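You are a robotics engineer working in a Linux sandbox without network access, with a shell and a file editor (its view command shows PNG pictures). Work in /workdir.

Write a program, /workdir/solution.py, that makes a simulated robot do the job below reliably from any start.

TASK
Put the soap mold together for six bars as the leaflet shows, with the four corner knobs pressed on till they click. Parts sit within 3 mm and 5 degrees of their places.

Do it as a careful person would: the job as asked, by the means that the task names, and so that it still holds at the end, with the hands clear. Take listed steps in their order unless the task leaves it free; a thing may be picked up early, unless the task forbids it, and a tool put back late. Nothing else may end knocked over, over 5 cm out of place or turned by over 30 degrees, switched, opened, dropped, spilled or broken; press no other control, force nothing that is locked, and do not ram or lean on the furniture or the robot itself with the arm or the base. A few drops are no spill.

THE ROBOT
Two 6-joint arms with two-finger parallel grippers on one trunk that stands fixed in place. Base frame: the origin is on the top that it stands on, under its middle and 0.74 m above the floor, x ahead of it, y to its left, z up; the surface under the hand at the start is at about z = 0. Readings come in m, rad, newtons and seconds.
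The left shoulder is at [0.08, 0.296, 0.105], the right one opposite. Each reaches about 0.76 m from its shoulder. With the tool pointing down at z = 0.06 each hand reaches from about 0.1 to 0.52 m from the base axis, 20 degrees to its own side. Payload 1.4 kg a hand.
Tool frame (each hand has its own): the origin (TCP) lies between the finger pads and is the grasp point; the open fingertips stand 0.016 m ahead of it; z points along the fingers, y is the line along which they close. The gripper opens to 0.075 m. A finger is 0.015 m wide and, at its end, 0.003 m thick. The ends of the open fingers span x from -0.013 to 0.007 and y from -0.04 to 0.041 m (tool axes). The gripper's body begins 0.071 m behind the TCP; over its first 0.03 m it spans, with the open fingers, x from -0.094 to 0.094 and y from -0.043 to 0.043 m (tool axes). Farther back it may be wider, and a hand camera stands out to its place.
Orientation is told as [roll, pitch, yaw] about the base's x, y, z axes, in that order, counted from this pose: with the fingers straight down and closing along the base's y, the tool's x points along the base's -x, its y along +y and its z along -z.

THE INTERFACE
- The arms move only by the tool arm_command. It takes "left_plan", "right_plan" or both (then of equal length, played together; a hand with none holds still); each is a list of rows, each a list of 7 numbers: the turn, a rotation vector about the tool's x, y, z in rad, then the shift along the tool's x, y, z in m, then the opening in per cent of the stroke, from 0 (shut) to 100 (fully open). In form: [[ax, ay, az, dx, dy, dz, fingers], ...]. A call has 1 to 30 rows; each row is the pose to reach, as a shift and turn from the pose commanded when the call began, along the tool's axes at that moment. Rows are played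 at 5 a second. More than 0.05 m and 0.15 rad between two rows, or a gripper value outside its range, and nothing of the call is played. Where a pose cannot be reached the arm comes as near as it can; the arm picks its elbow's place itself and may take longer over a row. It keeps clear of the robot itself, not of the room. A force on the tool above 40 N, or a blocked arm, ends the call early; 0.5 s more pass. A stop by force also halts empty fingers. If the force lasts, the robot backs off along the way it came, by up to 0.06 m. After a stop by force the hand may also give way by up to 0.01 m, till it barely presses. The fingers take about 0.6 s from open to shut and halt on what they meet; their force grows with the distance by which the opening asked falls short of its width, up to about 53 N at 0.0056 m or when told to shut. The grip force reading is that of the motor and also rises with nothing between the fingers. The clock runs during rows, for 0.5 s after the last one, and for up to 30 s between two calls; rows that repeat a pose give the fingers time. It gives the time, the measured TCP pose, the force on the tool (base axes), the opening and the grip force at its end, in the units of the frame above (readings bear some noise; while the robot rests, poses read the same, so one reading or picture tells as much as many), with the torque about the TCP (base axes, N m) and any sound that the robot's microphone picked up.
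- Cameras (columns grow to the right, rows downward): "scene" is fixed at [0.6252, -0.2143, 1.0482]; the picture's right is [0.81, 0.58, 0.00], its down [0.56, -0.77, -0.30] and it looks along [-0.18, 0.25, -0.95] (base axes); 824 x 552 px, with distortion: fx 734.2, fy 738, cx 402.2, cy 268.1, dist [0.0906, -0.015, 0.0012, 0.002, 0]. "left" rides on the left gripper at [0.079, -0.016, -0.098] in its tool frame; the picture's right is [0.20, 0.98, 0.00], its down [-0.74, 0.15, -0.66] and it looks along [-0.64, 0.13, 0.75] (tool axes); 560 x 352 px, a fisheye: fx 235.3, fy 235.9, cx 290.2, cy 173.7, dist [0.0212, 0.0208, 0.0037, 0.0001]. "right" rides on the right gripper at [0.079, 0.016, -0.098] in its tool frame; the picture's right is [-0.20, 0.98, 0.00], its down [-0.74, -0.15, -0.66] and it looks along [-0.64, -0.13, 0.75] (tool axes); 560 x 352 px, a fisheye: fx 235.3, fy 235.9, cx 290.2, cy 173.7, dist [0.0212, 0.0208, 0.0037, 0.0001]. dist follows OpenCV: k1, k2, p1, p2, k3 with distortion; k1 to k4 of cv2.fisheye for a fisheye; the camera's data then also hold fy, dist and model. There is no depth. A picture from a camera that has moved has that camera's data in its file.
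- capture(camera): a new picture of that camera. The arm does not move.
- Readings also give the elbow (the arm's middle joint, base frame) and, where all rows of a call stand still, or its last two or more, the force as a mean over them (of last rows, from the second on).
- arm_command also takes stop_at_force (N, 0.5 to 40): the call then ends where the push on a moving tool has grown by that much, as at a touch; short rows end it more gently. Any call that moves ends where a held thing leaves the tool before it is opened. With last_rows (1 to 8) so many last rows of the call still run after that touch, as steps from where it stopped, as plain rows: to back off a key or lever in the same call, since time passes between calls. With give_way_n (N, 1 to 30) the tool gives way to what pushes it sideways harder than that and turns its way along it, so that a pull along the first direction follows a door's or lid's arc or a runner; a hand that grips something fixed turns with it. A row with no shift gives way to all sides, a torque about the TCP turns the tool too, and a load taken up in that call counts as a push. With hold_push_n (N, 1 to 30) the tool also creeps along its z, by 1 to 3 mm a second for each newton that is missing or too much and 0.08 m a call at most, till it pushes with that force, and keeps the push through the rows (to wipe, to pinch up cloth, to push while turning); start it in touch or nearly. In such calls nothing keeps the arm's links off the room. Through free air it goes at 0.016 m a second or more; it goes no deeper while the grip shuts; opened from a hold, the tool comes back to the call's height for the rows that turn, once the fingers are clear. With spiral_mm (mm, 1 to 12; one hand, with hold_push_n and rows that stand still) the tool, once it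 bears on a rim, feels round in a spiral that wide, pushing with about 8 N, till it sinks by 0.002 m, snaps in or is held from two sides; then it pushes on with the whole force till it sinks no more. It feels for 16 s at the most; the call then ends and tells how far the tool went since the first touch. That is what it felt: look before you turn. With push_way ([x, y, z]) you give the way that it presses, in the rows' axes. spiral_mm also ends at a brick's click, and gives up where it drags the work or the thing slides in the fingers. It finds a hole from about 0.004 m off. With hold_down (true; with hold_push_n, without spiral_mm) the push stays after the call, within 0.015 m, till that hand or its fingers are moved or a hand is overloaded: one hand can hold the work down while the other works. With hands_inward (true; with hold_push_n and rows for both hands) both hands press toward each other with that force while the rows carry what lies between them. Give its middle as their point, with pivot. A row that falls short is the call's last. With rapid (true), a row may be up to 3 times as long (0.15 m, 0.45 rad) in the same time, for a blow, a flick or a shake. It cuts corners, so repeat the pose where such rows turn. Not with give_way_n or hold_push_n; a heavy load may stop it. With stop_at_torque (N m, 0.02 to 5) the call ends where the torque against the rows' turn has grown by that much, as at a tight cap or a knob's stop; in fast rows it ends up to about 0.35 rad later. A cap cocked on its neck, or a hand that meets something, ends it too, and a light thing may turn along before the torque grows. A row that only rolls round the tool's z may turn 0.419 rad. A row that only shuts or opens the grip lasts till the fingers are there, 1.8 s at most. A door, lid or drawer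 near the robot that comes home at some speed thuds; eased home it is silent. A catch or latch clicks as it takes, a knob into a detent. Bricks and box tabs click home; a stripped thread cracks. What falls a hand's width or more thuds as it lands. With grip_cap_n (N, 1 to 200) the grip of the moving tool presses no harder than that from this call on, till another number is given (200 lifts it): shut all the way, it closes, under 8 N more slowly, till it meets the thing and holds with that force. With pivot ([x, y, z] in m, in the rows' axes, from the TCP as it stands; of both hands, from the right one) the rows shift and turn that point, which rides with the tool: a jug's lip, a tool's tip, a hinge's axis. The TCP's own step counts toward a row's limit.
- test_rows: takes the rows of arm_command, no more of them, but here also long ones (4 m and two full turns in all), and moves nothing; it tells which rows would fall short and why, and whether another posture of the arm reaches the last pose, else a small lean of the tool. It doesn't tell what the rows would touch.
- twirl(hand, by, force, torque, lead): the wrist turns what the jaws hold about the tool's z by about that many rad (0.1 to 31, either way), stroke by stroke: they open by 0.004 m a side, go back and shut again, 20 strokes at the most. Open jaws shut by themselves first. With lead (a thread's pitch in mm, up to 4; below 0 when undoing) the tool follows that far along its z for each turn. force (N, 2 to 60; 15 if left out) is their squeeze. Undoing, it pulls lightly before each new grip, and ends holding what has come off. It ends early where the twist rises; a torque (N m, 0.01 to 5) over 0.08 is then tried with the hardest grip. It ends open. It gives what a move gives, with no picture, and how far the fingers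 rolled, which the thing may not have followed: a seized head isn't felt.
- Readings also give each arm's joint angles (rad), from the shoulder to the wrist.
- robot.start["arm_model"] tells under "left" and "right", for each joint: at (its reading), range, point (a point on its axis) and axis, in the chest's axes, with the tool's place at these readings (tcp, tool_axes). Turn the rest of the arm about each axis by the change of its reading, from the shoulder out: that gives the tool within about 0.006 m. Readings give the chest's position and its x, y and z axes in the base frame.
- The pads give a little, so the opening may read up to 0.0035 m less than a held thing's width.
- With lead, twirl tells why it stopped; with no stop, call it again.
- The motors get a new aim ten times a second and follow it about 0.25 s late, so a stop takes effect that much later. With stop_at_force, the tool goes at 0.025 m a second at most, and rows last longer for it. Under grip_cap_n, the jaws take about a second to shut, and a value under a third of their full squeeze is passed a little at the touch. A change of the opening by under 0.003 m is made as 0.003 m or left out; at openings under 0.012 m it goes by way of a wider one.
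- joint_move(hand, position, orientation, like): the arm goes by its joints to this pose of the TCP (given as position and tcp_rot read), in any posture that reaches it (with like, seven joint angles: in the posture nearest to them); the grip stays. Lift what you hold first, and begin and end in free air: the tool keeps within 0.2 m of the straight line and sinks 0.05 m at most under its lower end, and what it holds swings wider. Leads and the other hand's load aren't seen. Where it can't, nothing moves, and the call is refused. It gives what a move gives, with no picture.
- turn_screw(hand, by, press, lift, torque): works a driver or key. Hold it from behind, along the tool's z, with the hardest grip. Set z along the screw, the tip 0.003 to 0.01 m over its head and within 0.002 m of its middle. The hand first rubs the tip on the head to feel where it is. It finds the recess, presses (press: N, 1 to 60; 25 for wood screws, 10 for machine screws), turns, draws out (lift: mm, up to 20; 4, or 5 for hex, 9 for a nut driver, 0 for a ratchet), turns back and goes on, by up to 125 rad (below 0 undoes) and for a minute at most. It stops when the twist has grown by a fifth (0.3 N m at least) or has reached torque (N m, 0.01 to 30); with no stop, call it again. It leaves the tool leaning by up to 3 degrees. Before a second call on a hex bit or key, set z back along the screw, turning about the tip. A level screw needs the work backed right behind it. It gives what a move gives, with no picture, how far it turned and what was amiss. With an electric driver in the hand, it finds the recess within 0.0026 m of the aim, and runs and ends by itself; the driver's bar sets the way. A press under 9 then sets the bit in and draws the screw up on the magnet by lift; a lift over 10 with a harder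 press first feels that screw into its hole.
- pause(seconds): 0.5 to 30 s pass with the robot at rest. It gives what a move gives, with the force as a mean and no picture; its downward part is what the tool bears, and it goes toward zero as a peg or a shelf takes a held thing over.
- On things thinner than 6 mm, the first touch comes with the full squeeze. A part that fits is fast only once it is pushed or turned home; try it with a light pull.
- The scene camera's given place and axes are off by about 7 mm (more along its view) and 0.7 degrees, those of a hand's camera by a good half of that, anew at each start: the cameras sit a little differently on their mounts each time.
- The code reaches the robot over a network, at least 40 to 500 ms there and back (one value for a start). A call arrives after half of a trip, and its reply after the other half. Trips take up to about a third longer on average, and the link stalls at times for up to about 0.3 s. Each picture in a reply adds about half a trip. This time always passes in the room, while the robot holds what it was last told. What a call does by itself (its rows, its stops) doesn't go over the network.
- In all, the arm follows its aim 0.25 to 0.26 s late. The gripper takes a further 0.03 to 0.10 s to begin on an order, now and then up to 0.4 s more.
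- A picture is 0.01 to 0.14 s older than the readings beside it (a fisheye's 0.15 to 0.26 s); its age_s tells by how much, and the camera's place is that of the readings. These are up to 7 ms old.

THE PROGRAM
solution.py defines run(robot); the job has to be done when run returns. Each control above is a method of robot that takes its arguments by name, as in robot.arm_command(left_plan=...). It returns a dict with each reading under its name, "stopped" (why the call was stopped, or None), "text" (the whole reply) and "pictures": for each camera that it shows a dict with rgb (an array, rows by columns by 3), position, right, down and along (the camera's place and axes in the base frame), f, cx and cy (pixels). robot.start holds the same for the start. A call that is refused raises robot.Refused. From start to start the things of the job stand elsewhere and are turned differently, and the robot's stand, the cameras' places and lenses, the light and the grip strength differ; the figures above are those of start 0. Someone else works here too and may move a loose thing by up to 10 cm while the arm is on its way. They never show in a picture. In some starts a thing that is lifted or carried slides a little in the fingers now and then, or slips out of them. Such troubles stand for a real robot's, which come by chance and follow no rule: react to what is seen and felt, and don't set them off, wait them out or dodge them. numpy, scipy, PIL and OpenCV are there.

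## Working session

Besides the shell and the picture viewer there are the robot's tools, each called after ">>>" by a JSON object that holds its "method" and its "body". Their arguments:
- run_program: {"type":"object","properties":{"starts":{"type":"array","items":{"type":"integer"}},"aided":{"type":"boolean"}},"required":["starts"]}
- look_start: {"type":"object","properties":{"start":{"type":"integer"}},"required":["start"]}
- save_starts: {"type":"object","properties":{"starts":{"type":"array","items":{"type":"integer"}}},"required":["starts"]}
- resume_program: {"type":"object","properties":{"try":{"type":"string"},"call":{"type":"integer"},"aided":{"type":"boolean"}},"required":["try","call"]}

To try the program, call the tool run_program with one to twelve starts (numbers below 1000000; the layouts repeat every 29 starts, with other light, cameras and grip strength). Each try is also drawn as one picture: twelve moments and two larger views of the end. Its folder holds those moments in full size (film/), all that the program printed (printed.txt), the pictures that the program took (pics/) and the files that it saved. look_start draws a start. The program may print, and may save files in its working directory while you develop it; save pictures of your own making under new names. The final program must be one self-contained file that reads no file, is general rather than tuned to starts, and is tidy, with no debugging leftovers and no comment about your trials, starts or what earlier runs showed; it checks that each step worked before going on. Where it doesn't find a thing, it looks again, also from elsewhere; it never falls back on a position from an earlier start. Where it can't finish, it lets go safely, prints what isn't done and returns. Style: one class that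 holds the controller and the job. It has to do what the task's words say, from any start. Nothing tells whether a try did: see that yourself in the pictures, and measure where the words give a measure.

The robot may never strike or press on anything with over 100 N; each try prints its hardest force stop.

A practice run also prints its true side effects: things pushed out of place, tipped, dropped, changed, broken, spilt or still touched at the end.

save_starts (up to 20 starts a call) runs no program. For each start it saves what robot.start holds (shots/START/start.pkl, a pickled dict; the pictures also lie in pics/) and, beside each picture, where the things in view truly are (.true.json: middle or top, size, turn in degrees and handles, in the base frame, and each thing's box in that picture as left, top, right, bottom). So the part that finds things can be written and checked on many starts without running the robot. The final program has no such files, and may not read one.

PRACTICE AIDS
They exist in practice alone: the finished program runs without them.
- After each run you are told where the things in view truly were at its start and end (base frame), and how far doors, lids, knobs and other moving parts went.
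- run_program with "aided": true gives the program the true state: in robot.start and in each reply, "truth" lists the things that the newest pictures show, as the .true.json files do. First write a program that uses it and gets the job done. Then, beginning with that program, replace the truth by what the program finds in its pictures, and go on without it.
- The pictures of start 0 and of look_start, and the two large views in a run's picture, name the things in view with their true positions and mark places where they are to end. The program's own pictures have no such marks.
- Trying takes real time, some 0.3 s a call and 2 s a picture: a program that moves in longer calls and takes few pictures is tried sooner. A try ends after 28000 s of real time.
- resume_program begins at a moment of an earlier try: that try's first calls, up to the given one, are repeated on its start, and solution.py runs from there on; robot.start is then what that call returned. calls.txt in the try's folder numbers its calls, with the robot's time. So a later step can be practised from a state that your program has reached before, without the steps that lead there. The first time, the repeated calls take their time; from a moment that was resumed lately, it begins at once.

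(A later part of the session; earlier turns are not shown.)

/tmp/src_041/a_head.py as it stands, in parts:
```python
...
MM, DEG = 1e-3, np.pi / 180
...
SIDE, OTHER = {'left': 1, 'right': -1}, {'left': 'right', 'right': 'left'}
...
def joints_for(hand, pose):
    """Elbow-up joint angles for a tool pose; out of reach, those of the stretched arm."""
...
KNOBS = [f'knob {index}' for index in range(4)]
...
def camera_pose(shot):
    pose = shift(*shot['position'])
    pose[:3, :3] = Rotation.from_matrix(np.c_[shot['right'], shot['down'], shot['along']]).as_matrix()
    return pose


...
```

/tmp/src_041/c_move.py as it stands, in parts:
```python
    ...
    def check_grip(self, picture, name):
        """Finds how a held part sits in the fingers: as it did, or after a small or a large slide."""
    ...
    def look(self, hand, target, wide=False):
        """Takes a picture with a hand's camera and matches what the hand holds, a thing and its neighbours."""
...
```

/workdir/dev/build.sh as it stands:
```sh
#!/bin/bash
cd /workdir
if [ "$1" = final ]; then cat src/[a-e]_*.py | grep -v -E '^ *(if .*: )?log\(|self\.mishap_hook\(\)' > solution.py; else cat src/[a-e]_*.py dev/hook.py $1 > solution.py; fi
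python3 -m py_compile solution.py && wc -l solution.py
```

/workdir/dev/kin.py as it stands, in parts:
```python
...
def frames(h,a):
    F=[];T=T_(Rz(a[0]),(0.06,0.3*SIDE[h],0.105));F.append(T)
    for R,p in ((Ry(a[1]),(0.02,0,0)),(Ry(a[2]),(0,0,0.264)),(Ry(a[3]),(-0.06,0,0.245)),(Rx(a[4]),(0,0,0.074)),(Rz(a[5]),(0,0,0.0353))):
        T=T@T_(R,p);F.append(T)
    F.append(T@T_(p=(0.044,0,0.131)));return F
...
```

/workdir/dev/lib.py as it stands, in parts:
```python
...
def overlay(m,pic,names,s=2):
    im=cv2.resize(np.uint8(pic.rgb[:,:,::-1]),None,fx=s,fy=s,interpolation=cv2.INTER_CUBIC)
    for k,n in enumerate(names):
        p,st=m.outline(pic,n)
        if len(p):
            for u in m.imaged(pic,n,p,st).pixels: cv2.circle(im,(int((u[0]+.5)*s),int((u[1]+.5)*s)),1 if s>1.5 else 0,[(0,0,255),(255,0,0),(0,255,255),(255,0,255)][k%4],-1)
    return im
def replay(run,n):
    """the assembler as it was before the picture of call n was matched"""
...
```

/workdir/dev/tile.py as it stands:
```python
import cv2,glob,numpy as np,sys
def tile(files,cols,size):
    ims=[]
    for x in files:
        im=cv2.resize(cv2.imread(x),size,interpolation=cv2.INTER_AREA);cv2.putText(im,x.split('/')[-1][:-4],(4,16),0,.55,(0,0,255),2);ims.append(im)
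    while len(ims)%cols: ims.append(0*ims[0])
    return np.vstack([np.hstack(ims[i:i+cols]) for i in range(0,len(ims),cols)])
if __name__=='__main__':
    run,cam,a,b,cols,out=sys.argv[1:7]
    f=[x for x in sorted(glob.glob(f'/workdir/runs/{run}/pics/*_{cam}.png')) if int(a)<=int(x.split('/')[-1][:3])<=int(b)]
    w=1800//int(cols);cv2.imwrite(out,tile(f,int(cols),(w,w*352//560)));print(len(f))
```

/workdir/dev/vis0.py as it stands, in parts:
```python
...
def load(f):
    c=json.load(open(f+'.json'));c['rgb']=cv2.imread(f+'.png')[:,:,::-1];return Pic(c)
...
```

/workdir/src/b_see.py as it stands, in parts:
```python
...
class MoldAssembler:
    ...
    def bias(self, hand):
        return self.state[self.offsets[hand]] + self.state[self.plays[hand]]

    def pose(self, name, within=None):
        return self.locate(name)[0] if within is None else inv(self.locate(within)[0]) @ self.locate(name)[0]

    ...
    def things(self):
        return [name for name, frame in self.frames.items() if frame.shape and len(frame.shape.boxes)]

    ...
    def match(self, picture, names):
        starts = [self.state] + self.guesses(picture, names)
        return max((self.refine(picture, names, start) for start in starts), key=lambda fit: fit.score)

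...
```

View /tmp/v.jpg

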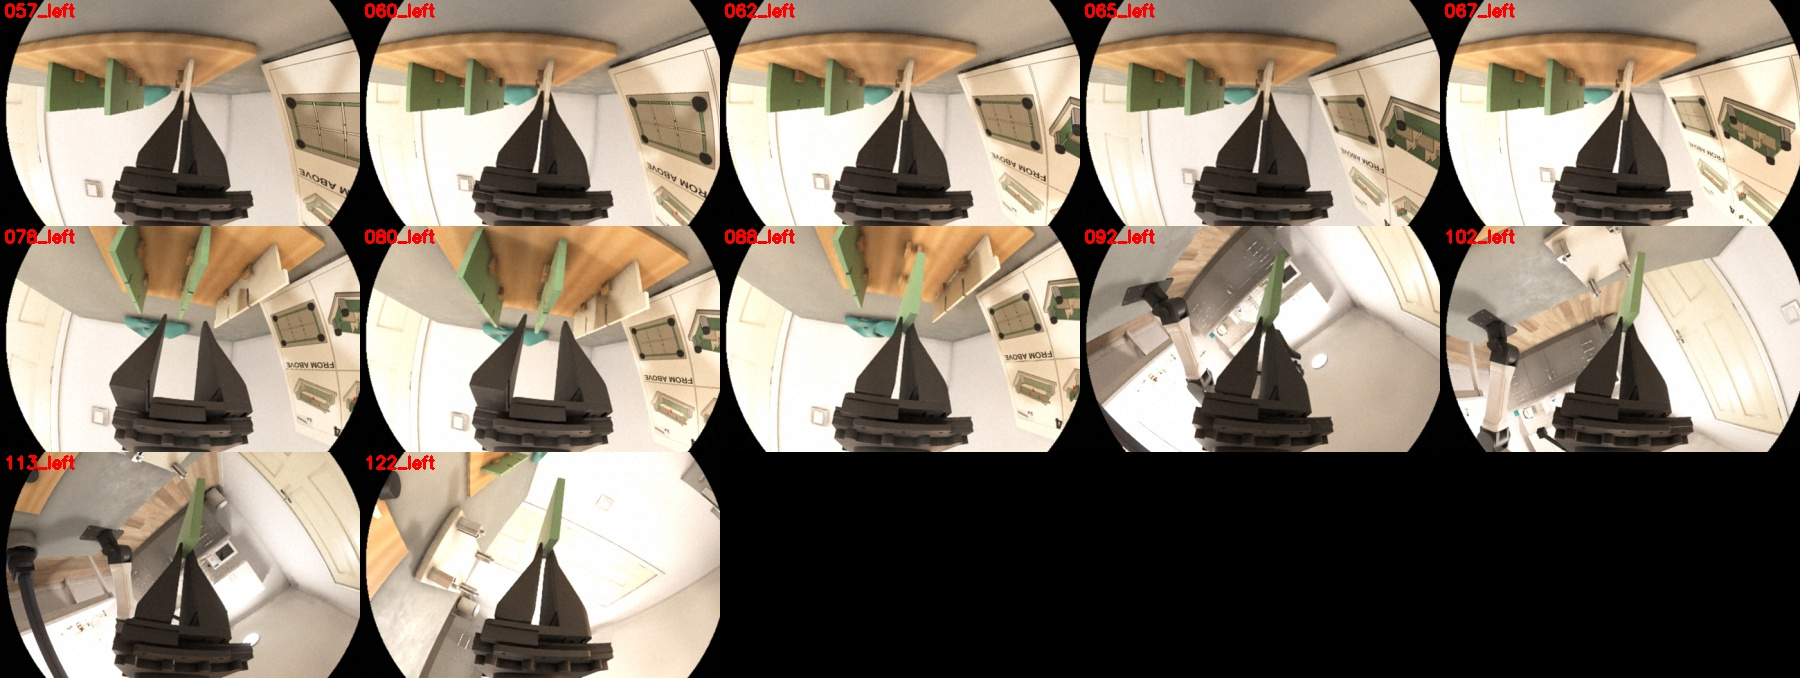

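```bash
cd /workdir; python3 dev/tile.py 042_start497 left 140 232 5 /tmp/v.jpg; python3 dev/tile.py 042_start497 right 90 260 5 /tmp/v2.jpg
```

```text
19
14
```

View /tmp/v2.jpg

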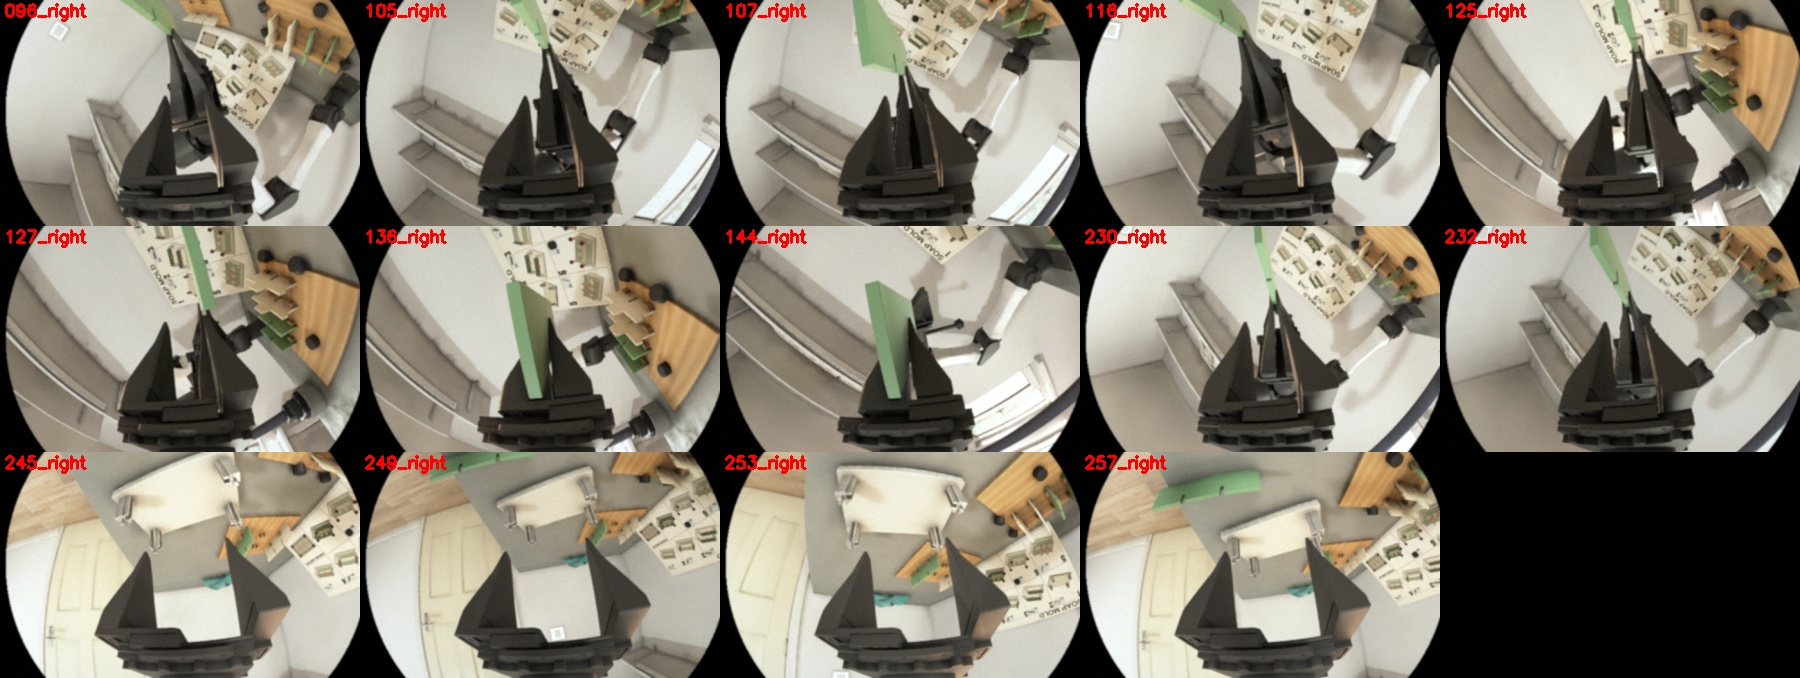

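View /tmp/v.jpg

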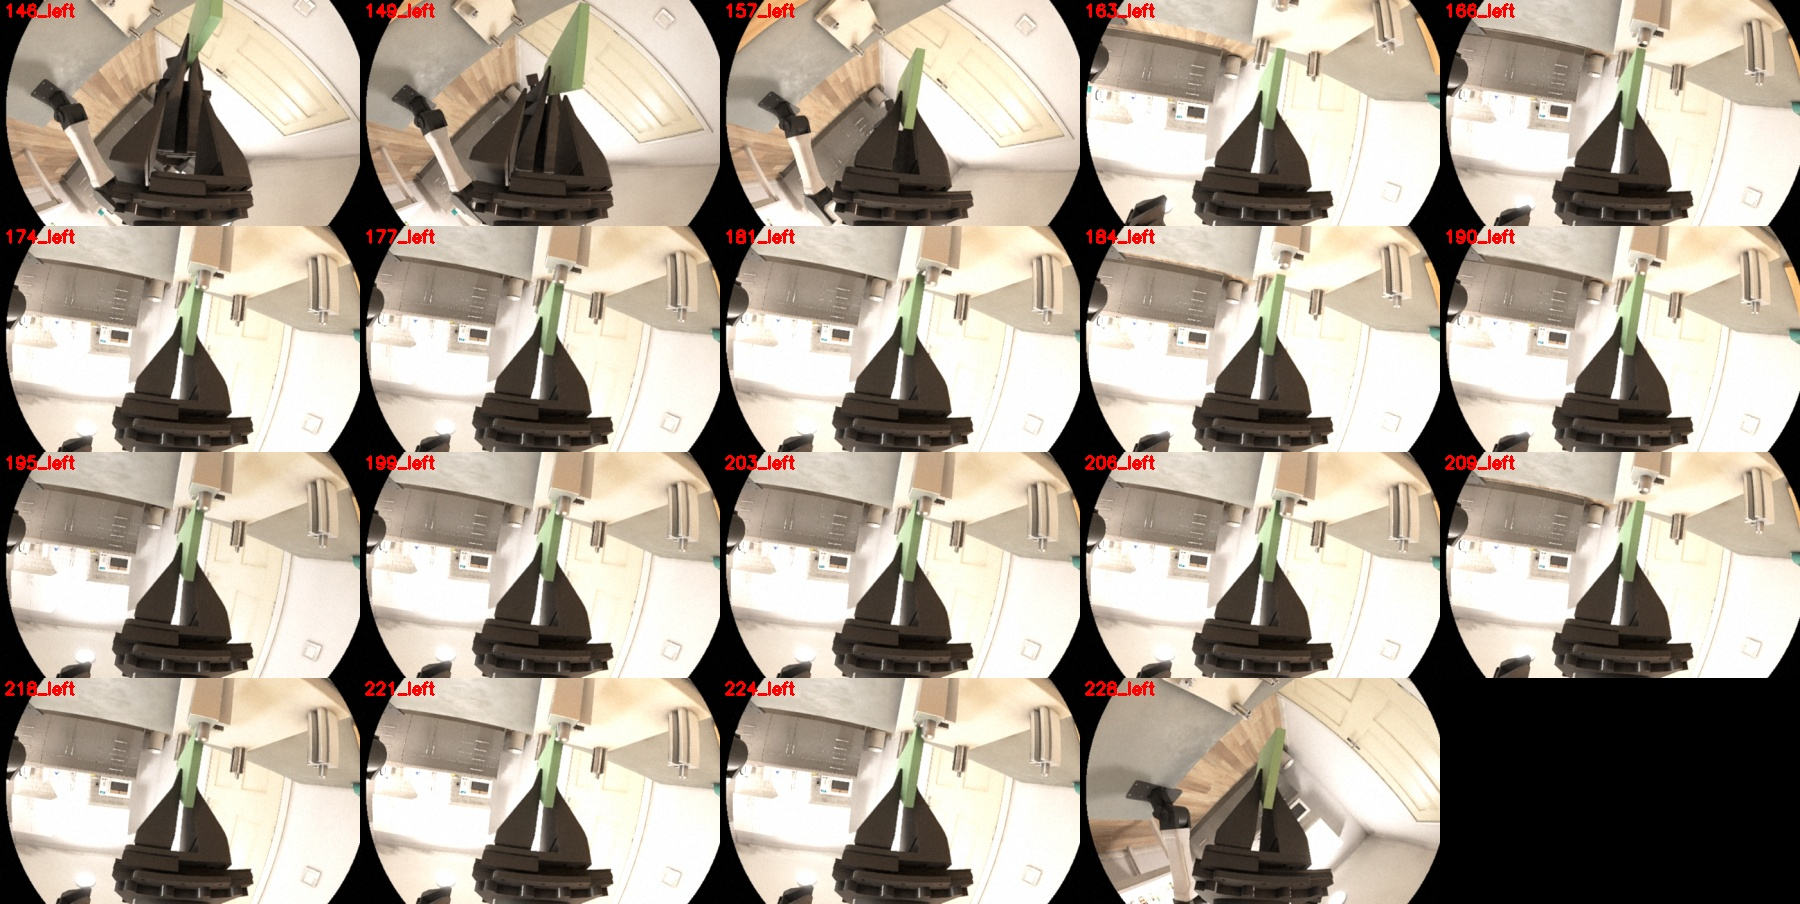

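```bash
cd /workdir; dev/build.sh
```

```text
2345 solution.py
```

>>> {"method": "run_program", "body": {"starts": [497]}}

```text
start 497: the program ran to its end; ended at 1002 s after 482 calls; force stops 0; side effects: none; picture: runs/043_start497/film.png
truly, at the start (base frame, m): soap mold base middle [0.539, 0.015, 0.042], turned -109.0 degrees; long mold wall middle [0.775, 0.028, 0.035], turned 0.0 degrees; short mold wall middle [0.153, 0.138, 0.035], turned 90.0 degrees; cross divider middle [0.257, 0.138, 0.045], turned 90.0 degrees; long mold wall middle [0.775, 0.098, 0.035], turned 0.0 degrees; short mold wall middle [0.205, 0.138, 0.035], turned 90.0 degrees; cross divider middle [0.309, 0.138, 0.045], turned 90.0 degrees; long divider middle [0.775, 0.168, 0.035], turned 0.0 degrees; corner knob middle [0.347, 0.076, 0.016], turned -94.0 degrees; corner knob middle [0.35, 0.172, 0.014], turned 63.0 degrees; corner knob middle [0.203, 0.035, 0.019], turned -15.0 degrees; corner knob middle [0.103, 0.157, 0.015], turned -118.0 degrees; soap mold leaflet middle [0.455, 0.337, 0.133], turned -2.0 degrees; parts board middle [0.225, 0.093, 0.012], turned 0.0 degrees; parts board middle [0.775, 0.093, 0.012], turned 0.0 degrees
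truly, at the end (base frame, m): soap mold base middle [0.446, -0.164, 0.042], turned -76.0 degrees; long mold wall middle [0.501, -0.151, 0.047], turned -76.0 degrees; short mold wall middle [0.468, -0.252, 0.047], turned 14.0 degrees; cross divider middle [0.453, -0.193, 0.057], turned 14.0 degrees; long mold wall middle [0.392, -0.178, 0.047], turned -76.0 degrees; short mold wall middle [0.424, -0.076, 0.047], turned 14.0 degrees; cross divider middle [0.44, -0.137, 0.057], turned 14.0 degrees; long divider middle [0.447, -0.165, 0.047], turned -76.0 degrees; corner knob middle [0.37, -0.091, 0.081], turned -138.0 degrees; corner knob middle [0.478, -0.063, 0.081], turned 34.0 degrees; corner knob middle [0.414, -0.265, 0.081], turned -87.0 degrees; corner knob middle [0.523, -0.238, 0.081], turned 20.0 degrees; soap mold leaflet middle [0.455, 0.337, 0.133], turned -2.0 degrees; parts board middle [0.225, 0.093, 0.012], turned 0.0 degrees
The mold is put together.
```

```bash
cd /workdir; grep -n -E "mishap|slip|hand_over|handover|look failed|set_aside|find_plate" runs/043_start497/log.txt | head -40; sed -n 1,110p runs/043_start497/log.txt | cut -c1-200
```

```text
92:     slip [np.float64(19.7), np.float64(19.7), np.float64(18.2)] [ 0.   3.7 -0.1 -1.  -0.3 -2.6]
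182:     slip [np.float64(19.7), np.float64(20.9), np.float64(19.6)] [-0.   2.6 -0.3 -2.3 -0.8 -0.2]
  #3 t=6 left camera: left_fingers=0.96/159
  #6 t=12 right camera: right_fingers=0.93/159
  #7 t=12 scene: leaflet=1.00/141
> survey #7 t=12 []
  #8 t=12 scene: base=0.85/365
  #8 t=12 scene: long_board=0.79/319 long_wall_0=0.94/111 long_wall_1=0.95/110 long_divider_2=0.91/121
  #8 t=12 scene: short_board=0.84/361 short_wall_0=0.91/64 short_wall_1=0.88/64 cross_divider_2=0.88/69 cross_divider_3=0.88/67
  #8 t=12 scene: leaflet=1.00/142
   at base [0.537 0.012] 71 | long board [0.774 0.09 ] -0 | short board [0.222 0.09 ] -0 knobs 4
> tow_base #8 t=12 ['left', 0.024]
> reach_for #8 t=12 ['left', 'base', 0.05, 0.05]
  #10 t=36 left camera: base=0.77/778 long_board=0.86/118 long_wall_0=0.80/60 long_wall_1=0.79/59
  #12 t=38 left camera: base=0.75/810
     reach miss [-0.5 -0.1 -0.5]
   tow plan [ 0.434 -0.189] 101 from [0.537 0.012] 71
   #18 arm_command None ["left hand out of reach, approached as far as the arm can: row 1 (row 1: the arm can't take that pose from this posture; short by 0.0 m and 0.052 rad)"]
> survey #19 t=57 []
  #22 t=64 scene: base=0.82/319
  #22 t=64 scene: long_board=0.80/318 long_wall_0=0.94/110 long_wall_1=0.96/110 long_divider_2=0.92/121
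  #22 t=64 scene: short_board=0.85/341 short_wall_0=0.92/65 short_wall_1=0.87/64 cross_divider_2=0.90/70 cross_divider_3=0.90/68
  #22 t=64 scene: leaflet=1.00/140
   at base [ 0.443 -0.168] 104 | long board [0.773 0.09 ] -0 | short board [0.221 0.09 ] 0 knobs 4
> pull_board #22 t=64 ['left']
> reach_for #22 t=64 ['left', 'long divider 2', 0.04, 0.035]
  #25 t=74 left camera: long_divider_2=0.70/136 long_board=0.76/225 long_wall_0=0.83/139 long_wall_1=0.86/132
  #27 t=77 left camera: long_divider_2=0.63/120 long_board=0.77/363 long_wall_0=0.93/133 long_wall_1=0.84/129
     reach miss [ 0.1  0.1 -1.1]
   pull [0.609 0.089] 0 from [0.774 0.089] 0
  #34 t=89 left camera: long_divider_2=0.89/50
  #34 t=89 left camera: long_board=0.75/369 long_wall_0=0.82/109 long_wall_1=0.90/106
     drag 11.0 [-30.   1.  -0.] [-3. -1. -0.] [ 5.7 -0.7 -0.5 -1.3 -0.2  2.4] x -1 [  0.2  -0.    3.5 750.   91.   -0. ] [6.2, 0.3, 4.1]
  #36 t=92 left camera: long_divider_2=0.86/53
  #36 t=92 left camera: long_board=0.77/373 long_wall_0=0.91/108 long_wall_1=0.88/108
     drag 11.0 [-31.  -4.   0.] [-5.  1. -0.] [ 5.6 -1.4 -0.3  0.6 -0.3  3.5] x 0 [  0.2  -0.1  -0.5 713.1  86.1  -0. ] [4.8, -0.2, 3.6]
  #38 t=96 left camera: long_divider_2=0.90/51
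  #38 t=96 left camera: long_board=0.78/373 long_wall_0=0.91/108 long_wall_1=0.90/107
     drag 11.0 [-30.   0.   0.] [-8.  2. -0.] [ 5.7 -1.8 -0.3 -0.  -0.1  4.2] x -1 [  0.1   0.1   2.9 687.8  86.1   0. ] [10.4, -1.7, 3.1]
  #40 t=100 left camera: long_divider_2=0.86/51
  #40 t=100 left camera: long_board=0.77/372 long_wall_0=0.92/109 long_wall_1=0.90/107
     drag 11.0 [-35.  -0.  -0.] [-9.  3. -0.] [ 5.6 -1.9 -0.3  0.1 -0.2  4.4] x 0 [  0.1   0.   -0.2 649.1  85.3  -0. ] [3.9, -0.7, 3.1]
  #42 t=103 left camera: long_divider_2=0.85/50
  #42 t=103 left camera: long_board=0.78/370 long_wall_0=0.91/108 long_wall_1=0.88/106
     drag 11.0 [-32.   0.   0.] [-10.   5.  -0.] [ 5.5 -1.9 -0.4 -0.1 -0.   4.2] x -1 [  0.1   0.    2.7 620.4  85.6  -0. ] [3.1, -0.3, 2.2]
  #44 t=106 left camera: long_divider_2=0.82/51
  #44 t=106 left camera: long_board=0.75/371 long_wall_0=0.94/107 long_wall_1=0.87/106
     drag 11.0 [-10.   0.  -0.] [-9.  7. -0.] [ 5.5 -2.1 -0.3  0.3 -0.2  4.5] x 0 [  0.1   0.    0.3 607.4  85.8  -0. ] [3.7, -2.5, 1.4]
> survey #48 t=115 []
  #50 t=120 scene: base=0.82/320
  #50 t=120 scene: long_board=0.87/318 long_wall_0=0.93/96 long_wall_1=0.94/102 long_divider_2=0.93/116
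  #50 t=120 scene: short_board=0.86/340 short_wall_0=0.92/65 short_wall_1=0.87/64 cross_divider_2=0.90/70 cross_divider_3=0.90/68
  #50 t=120 scene: leaflet=1.00/140
   at base [ 0.443 -0.167] 104 | long board [0.608 0.088] -1 | short board [0.221 0.092] -0 knobs 4
> fit_plate #50 t=120 ['left', 'long wall 1', 0.034]
> reach_for #50 t=120 ['left', 'long wall 1', 0.034, 0.055]
  #52 t=128 left camera: long_wall_1=0.82/143 long_board=0.73/252 long_wall_0=0.86/131 long_divider_2=0.92/165
  #54 t=130 left camera: long_wall_1=0.82/153 long_board=0.77/262 long_wall_0=0.86/148 long_divider_2=0.91/166
     reach miss [-1.  -0.3 -0.1]
  #61 t=141 left camera: long_wall_1=0.80/85
> insert #61 t=141 ['left', 'long wall 1']
  #64 t=150 left camera: long_wall_1=0.91/84
  #64 t=150 left camera: base=0.83/483
  #67 t=154 left camera: long_wall_1=0.89/84
  #67 t=154 left camera: base=0.81/567
   aligned [ 0.3 -0.2 -0.   0.5  0.2 56.9]
   down 0 [ 0.  -0.3 -0.   0.7 -0.2 49. ]
   down 0 [-0.1 -0.3 -0.   0.5  0.1 40.3]
   down 0 [ 0.1 -0.6  0.1  1.6  0.6 34.6]
   down 0 [ 0.  -0.4  0.1  0.7  1.  28.1]
   down 0 [-0.1 -0.6 -0.   1.7  0.6 23.4]
   down 0 [-0.1 -0.6 -0.   1.1  0.2 17.9]
   down 0 [-0.1 -0.6 -0.   1.2  0.2 13.8]
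   down 0 [-0.1 -0.6 -0.   1.6  0.1  8.8]
   down 0 [ 0.  -0.8  0.1  1.5  0.7  5.1]
   down 0 [ 0.  -0.9  0.1  1.8  0.5  4.5]
  #82 t=180 left camera: base=0.77/747
   down 1 [-0.1  0.4 -0.2  0.5  0.1  0.1]
  #86 t=186 left camera: long_wall_1=0.79/84 base=0.80/630
   end long wall 1 [ 0.   0.3 -0.2  0.   0.1  0. ]
> survey #86 t=186 []
  #89 t=195 scene: base=0.84/314 long_wall_1=0.80/100
  #89 t=195 scene: long_board=0.85/343 long_wall_0=0.93/97 long_divider_2=0.94/116
  #89 t=195 scene: short_board=0.86/340 short_wall_0=0.92/65 short_wall_1=0.88/64 cross_divider_2=0.91/70 cross_divider_3=0.90/68
  #89 t=195 scene: leaflet=1.00/140
   at base [ 0.443 -0.166] 104 | long board [0.609 0.088] -1 | short board [0.222 0.094] -0 knobs 4
> fit_plate #89 t=195 ['left', 'long wall 0', 0.034]
> reach_for #89 t=195 ['left', 'long wall 0', 0.034, 0.055]
  #91 t=202 left camera: long_wall_0=0.83/112 long_board=0.73/249 long_divider_2=0.84/197
  #93 t=205 left camera: long_wall_0=0.80/132 long_board=0.75/291 long_divider_2=0.81/198
     reach miss [ 0.4 -0.5  0.8]
  #100 t=215 left camera: long_wall_0=0.93/94
> insert #100 t=215 ['left', 'long wall 0']
     slip [np.float64(19.7), np.float64(19.7), np.float64(18.2)] [ 0.   3.7 -0.1 -1.  -0.3 -2.6]
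  #102 t=222 left camera: long_wall_0=0.91/91
  #102 t=222 left camera: base=0.81/243 long_wall_1=0.86/79
  #105 t=226 left camera: long_wall_0=0.89/91
  #105 t=226 left camera: base=0.80/425 long_wall_1=0.90/101
   aligned [ 0.1 -0.3  0.   0.2  0.8 57. ]
   down 0 [ 0.1 -0.3  0.   0.2  0.7 51.6]
   down 0 [ 0.3 -0.6  0.1  1.3  1.6 49.1]
   down 0 [ 0.2 -0.7 -0.1  1.4  0.6 47.2]
  #113 t=242 left camera: long_wall_0=0.86/45
  #113 t=242 left camera: base=0.78/613 long_wall_1=0.78/111
   down 1 [-0.   1.1 -0.1  1.1 -0.6 30.9]
   down 0 [ 0.3 -0.  -0.2  1.8  0.2 23.5]
   down 0 [ 0.5 -0.2 -0.   2.1  0.3 20.1]
   down 0 [ 0.5 -0.4 -0.1  2.2  0.4 17.5]
   down 0 [ 0.5 -0.4 -0.1  2.3  0.4 15.2]
  #120 t=258 left camera: base=0.74/780 long_wall_1=0.85/77
   down 1 [0.3 0.5 0.1 0.8 0.  4.6]
   down 0 [ 0.5 -0.2 -0.1  2.1  0.4  1.8]
```

```bash
cd /workdir; ls dev; cat dev/lib.py; cat dev/exr.py; cat runs/042_start497/pics/096_right.json
```

```text
build.sh
cal1.py
d1.py
d2.py
d3.py
d4.py
d5.py
d6.py
d7.py
drop.py
ed.py
ex1.py
ex10.py
ex11.py
ex12.py
ex13.py
ex2.py
ex3.py
ex4.py
ex5.py
ex6.py
ex7.py
ex8.py
ex9.py
exk.py
exlib.py
exr.py
geo1.py
geo2.py
geo3.py
geo4.py
geo5.py
hook.py
k1.py
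k10.py
k11.py
k12.py
k13.py
k14.py
k15.py
k16.py
k17.py
k2.py
k3.py
k4.py
k5.py
k6.py
k7.py
k8.py
k9.py
kin.py
leaf.png
lib.py
m.png
m0.png
m1.png
m12.png
m16.png
m2.png
m4.png
m8.png
med_left.png
med_right.png
mont.py
p1.py
p10.py
p2.py
p3.py
p4.py
p5.py
p6.py
p7.py
p8.py
p9.py
plposes.pkl
poses.pkl
r1.py
r10.py
r11.py
r12.py
r2.py
r3.py
r4.py
r5.py
r6.py
r7.py
r8.py
r9.py
s1.py
sumry.sh
t1.py
t10.py
t11.py
t2.py
t3.py
t4.py
t5.py
t6.py
t7.py
t8.py
t9.py
tile.py
truth_table.txt
vis0.py
x.py
import sys,os,glob,pickle,json,time,cv2,numpy as np
sys.path.insert(0,'/workdir/dev')
np.set_printoptions(precision=3,suppress=True,linewidth=170)
src=''.join(open(f).read() for f in sorted(glob.glob('/workdir/src/[a-e]_*.py')))
open('/tmp/sol.py','w').write(src)
exec(compile(src,'/tmp/sol.py','exec'))
from mont import mont
class Fake:
    Refused=KeyError
    def __init__(s,n): s.start=pickle.load(open(f'/workdir/shots/{n}/start.pkl','rb'));s.true=json.load(open(f'/workdir/shots/{n}/pics/000_scene.true.json'))['things']
    def capture(s,camera): return {'pictures':s.start['pictures']}
def overlay(m,pic,names,s=2):
    im=cv2.resize(np.uint8(pic.rgb[:,:,::-1]),None,fx=s,fy=s,interpolation=cv2.INTER_CUBIC)
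    for k,n in enumerate(names):
        p,st=m.outline(pic,n)
        if len(p):
            for u in m.imaged(pic,n,p,st).pixels: cv2.circle(im,(int((u[0]+.5)*s),int((u[1]+.5)*s)),1 if s>1.5 else 0,[(0,0,255),(255,0,0),(0,255,255),(255,0,255)][k%4],-1)
    return im
def replay(run,n):
    """the assembler as it was before the picture of call n was matched"""
    d=glob.glob(f'/workdir/runs/{run:03d}_*' if isinstance(run,int) else f'/workdir/runs/{run}')[0]
    m=MoldAssembler.__new__(MoldAssembler);m.__dict__.update(pickle.load(open(f'{d}/state_{n:03d}.pkl','rb')))
    for k,f in m.frames.items():
        s=f.shape; f.shape=None if s is None else {'P':PLATES,'S':SHAPES,'K':{0:KNOB}}[s[0]][s[1]]
    for h in SIDE:
        if h+' fingers' in m.frames: m.frames[h+' fingers'].shape=finger_shape(h)
    cam,lens,names=pickle.load(open(f'{d}/pic_{n:03d}.pkl','rb'))
    return m,develop(cam,lens),names
def relcov(m,a,b,pt):
    (A,ta),(B,tb)=m.locate(a),m.locate(b);t=ta-tb;p=carry(A,np.array([pt]))[0]
    J=B[:3,:3].T@(t[3:]+np.cross(t[:3].T,p).T);return np.sqrt(np.diag(J@m.cov@J.T))
def log(*a): print(*a)
def run(robot):
    m = resumed(robot, '037_start439', 227)
    m.misses = 1
    m.orderly = m.snap('scene')
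    try:
        m.run()
    except BaseException:
        log(_tb.format_exc())
        print(_tb.format_exc().split('\n')[-2])
    log('clock', m.reading['clock'], 'cpu', _time.process_time())
{"position": [0.1685, -0.1885, 0.3392], "right": [-0.6422, 0.435, -0.6311], "down": [-0.5277, 0.3462, 0.7757], "along": [0.5559, 0.8312, 0.0072], "f": 235.3, "cx": 290.2, "cy": 173.7, "fy": 235.9, "dist": [0.0212, 0.0208, 0.0037, 0.0001], "model": "fisheye", "age_s": 0.229}
```

```bash
cd /workdir/dev; cat > q1.py <<'EOF'
from lib import *
R='/workdir/runs/042_start497/pics/'
m,_,_=replay('043_start497',61)
def shot(tag):
    s=json.load(open(R+tag+'.json')); s['rgb']=cv2.imread(R+tag+'.png')[:,:,::-1].copy(); return s
class Rob:
    def capture(s,camera): return {'pictures':{camera:s.shot}}
m.robot=Rob(); m.reading=dict(m.reading)
def at(tag):
    s=shot(tag); h=tag[4:]; m.robot.shot=s
    if h in SIDE: m.joints=dict(m.joints); m.joints[h]=joints_for(h,camera_pose(s)@inv(m.frames[h+' camera'].rest))
    return h
ims=[]
def show(pic,tag):
    im=overlay(m,pic,[n for n in m.things() if n not in KNOBS]); im=cv2.resize(im,(840,528)); cv2.putText(im,tag,(4,20),0,.7,(0,0,255),2); ims.append(im)
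P='long wall 1'
def grip():
    h=m.frames[P].parent
    g=m.pose(h,P); print('   grip',h,(g[:3,3]/MM).round(1),'z',g[:3,2].round(2), 'bias',{k:(m.bias(k)/DEG).round(1).tolist() for k in SIDE})
orig=m.learn
def learn(pic,names,fit=None):
    fit=fit or m.match(pic,names); good=orig(pic,names,fit)
    print('  ',pic.camera,' '.join(f'{n.replace(" ","_")}={fit.quality[n]:.2f}/{fit.counts[n]}' for n in names if fit.counts[n]>7)); m.last=pic; return good
m.learn=learn
osnap=m.snap
def snap(c):
    m.last=osnap(c); return m.last
m.snap=snap
def step(tag,what):
    h=at(tag); print(tag,what)
    try:
        if what=='grip': m.check_grip(m.snap(h),P)
        elif what=='wide': m.look(h,P,wide=True)
        elif what=='look': m.look(h,P)
        elif what=='base': m.look(h,'base')
    except RuntimeError as e: print('   !!',e)
    grip(); show(m.last,tag)
def parked():
    m.joints=dict(m.homes)
if __name__=='__main__':
    m.reading['right_finger_gap']=0.034
    grip()
    step('088_left','grip'); step('092_left','grip'); step('096_right','wide')
    m.joints['right']=m.homes['right']
    step('102_left','grip'); step('105_right','wide'); step('107_right','look')
    m.joints['right']=m.homes['right']
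    step('113_left','grip'); step('116_right','wide')
    m.joints['right']=m.homes['right']
    step('122_left','grip'); step('125_right','wide'); step('127_right','look')
    while len(ims)%3: ims.append(0*ims[0])
    im=np.vstack([np.hstack(ims[i:i+3]) for i in range(0,len(ims),3)])
    cv2.imwrite('/tmp/v.jpg',cv2.resize(im,None,fx=.75,fy=.75,interpolation=cv2.INTER_AREA))
EOF
export OMP_NUM_THREADS=1 OPENBLAS_NUM_THREADS=1; python3 q1.py
```

```text
   grip left [-49.    0.   41.9] z [ 0.64 -0.   -0.76] bias {'left': [-0.5, 0.0, -0.1, 0.7, -0.5, 2.7], 'right': [0.0, 0.0, 0.0, 0.0, 0.0, 0.0]}
088_left grip
     slip [np.float64(4.4), np.float64(14.7), np.float64(16.5)] [ -0.2   0.1   0.1  -2.5  -0.3 -14.3]
   left camera long_wall_1=0.85/97
   grip left [-46.6   0.2  56.1] z [ 0.65  0.   -0.76] bias {'left': [-0.5, 0.0, -0.1, 0.7, -0.5, 2.7], 'right': [0.0, 0.0, 0.0, 0.0, 0.0, 0.0]}
092_left grip
   left camera long_wall_1=0.86/97
   grip left [-46.3   0.4  56. ] z [ 0.65 -0.   -0.76] bias {'left': [-0.5, -0.0, -0.2, 0.7, -0.5, 2.7], 'right': [0.0, 0.0, 0.0, 0.0, 0.0, 0.0]}
096_right wide
   right camera long_wall_1=0.79/69 long_board=0.72/71 long_divider_2=0.72/63 short_board=0.66/178 short_wall_0=0.91/61 short_wall_1=0.75/53 cross_divider_2=0.55/65 cross_divider_3=0.63/63
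   grip left [-46.    0.5  55.8] z [ 0.64 -0.   -0.77] bias {'left': [-0.4, 0.2, 0.1, 0.8, -0.7, 2.7], 'right': [2.8, -0.3, -0.2, -0.2, 1.5, 2.3]}
102_left grip
   left camera long_wall_1=0.90/96
   grip left [-45.9   0.5  55.8] z [ 0.64 -0.   -0.77] bias {'left': [-0.5, 0.0, -0.1, 0.7, -0.7, 2.6], 'right': [2.8, -0.3, -0.2, -0.2, 1.5, 2.3]}
105_right wide
   right camera long_wall_1=0.69/79 short_wall_0=0.79/49 short_wall_1=0.83/35
   grip left [-45.9   0.5  55.8] z [ 0.64 -0.   -0.77] bias {'left': [-0.3, 0.1, -0.1, 0.9, -0.7, 2.4], 'right': [1.3, -0.7, -0.0, -0.9, 0.9, 1.2]}
107_right look
   right camera long_wall_1=0.71/133
   grip left [-45.7   0.5  55.7] z [ 0.64 -0.   -0.77] bias {'left': [-0.2, 0.1, -0.1, 0.8, -0.6, 2.5], 'right': [0.8, -0.6, 0.2, -0.9, 0.5, 1.0]}
113_left grip
   left camera long_wall_1=0.87/97
   grip left [-45.5   0.6  55.5] z [ 0.64 -0.   -0.77] bias {'left': [-0.3, 0.2, -0.2, 0.8, -0.7, 2.5], 'right': [0.8, -0.6, 0.2, -0.9, 0.5, 1.1]}
116_right wide
   right camera long_wall_1=0.89/81
   grip left [-45.3   0.6  55.4] z [ 0.64 -0.   -0.77] bias {'left': [0.1, 0.3, -0.3, 0.7, -0.7, 2.5], 'right': [1.8, -0.7, 0.1, -1.1, 0.5, 1.3]}
122_left grip
   left camera long_wall_1=0.92/95
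   grip left [-45.5   0.6  55.3] z [ 0.64 -0.   -0.77] bias {'left': [-0.2, 0.2, -0.3, 0.8, -0.7, 2.5], 'right': [1.8, -0.7, 0.0, -1.0, 0.5, 1.3]}
125_right wide
   right camera long_wall_1=0.77/82 short_board=0.65/249 short_wall_0=0.66/53 short_wall_1=0.75/60 cross_divider_2=0.72/77 cross_divider_3=0.71/81
   grip left [-45.7   0.6  55.4] z [ 0.64 -0.   -0.77] bias {'left': [-0.2, 0.7, -0.4, 1.0, -0.3, 3.0], 'right': [1.1, -0.6, 0.5, -1.3, 0.3, 1.1]}
127_right look
   right camera long_wall_1=0.76/123
   grip left [-45.6   0.6  55.4] z [ 0.64 -0.   -0.77] bias {'left': [-0.2, 0.6, -0.2, 1.0, -0.5, 2.9], 'right': [0.5, -0.3, 0.4, -1.4, 0.5, 1.0]}
```

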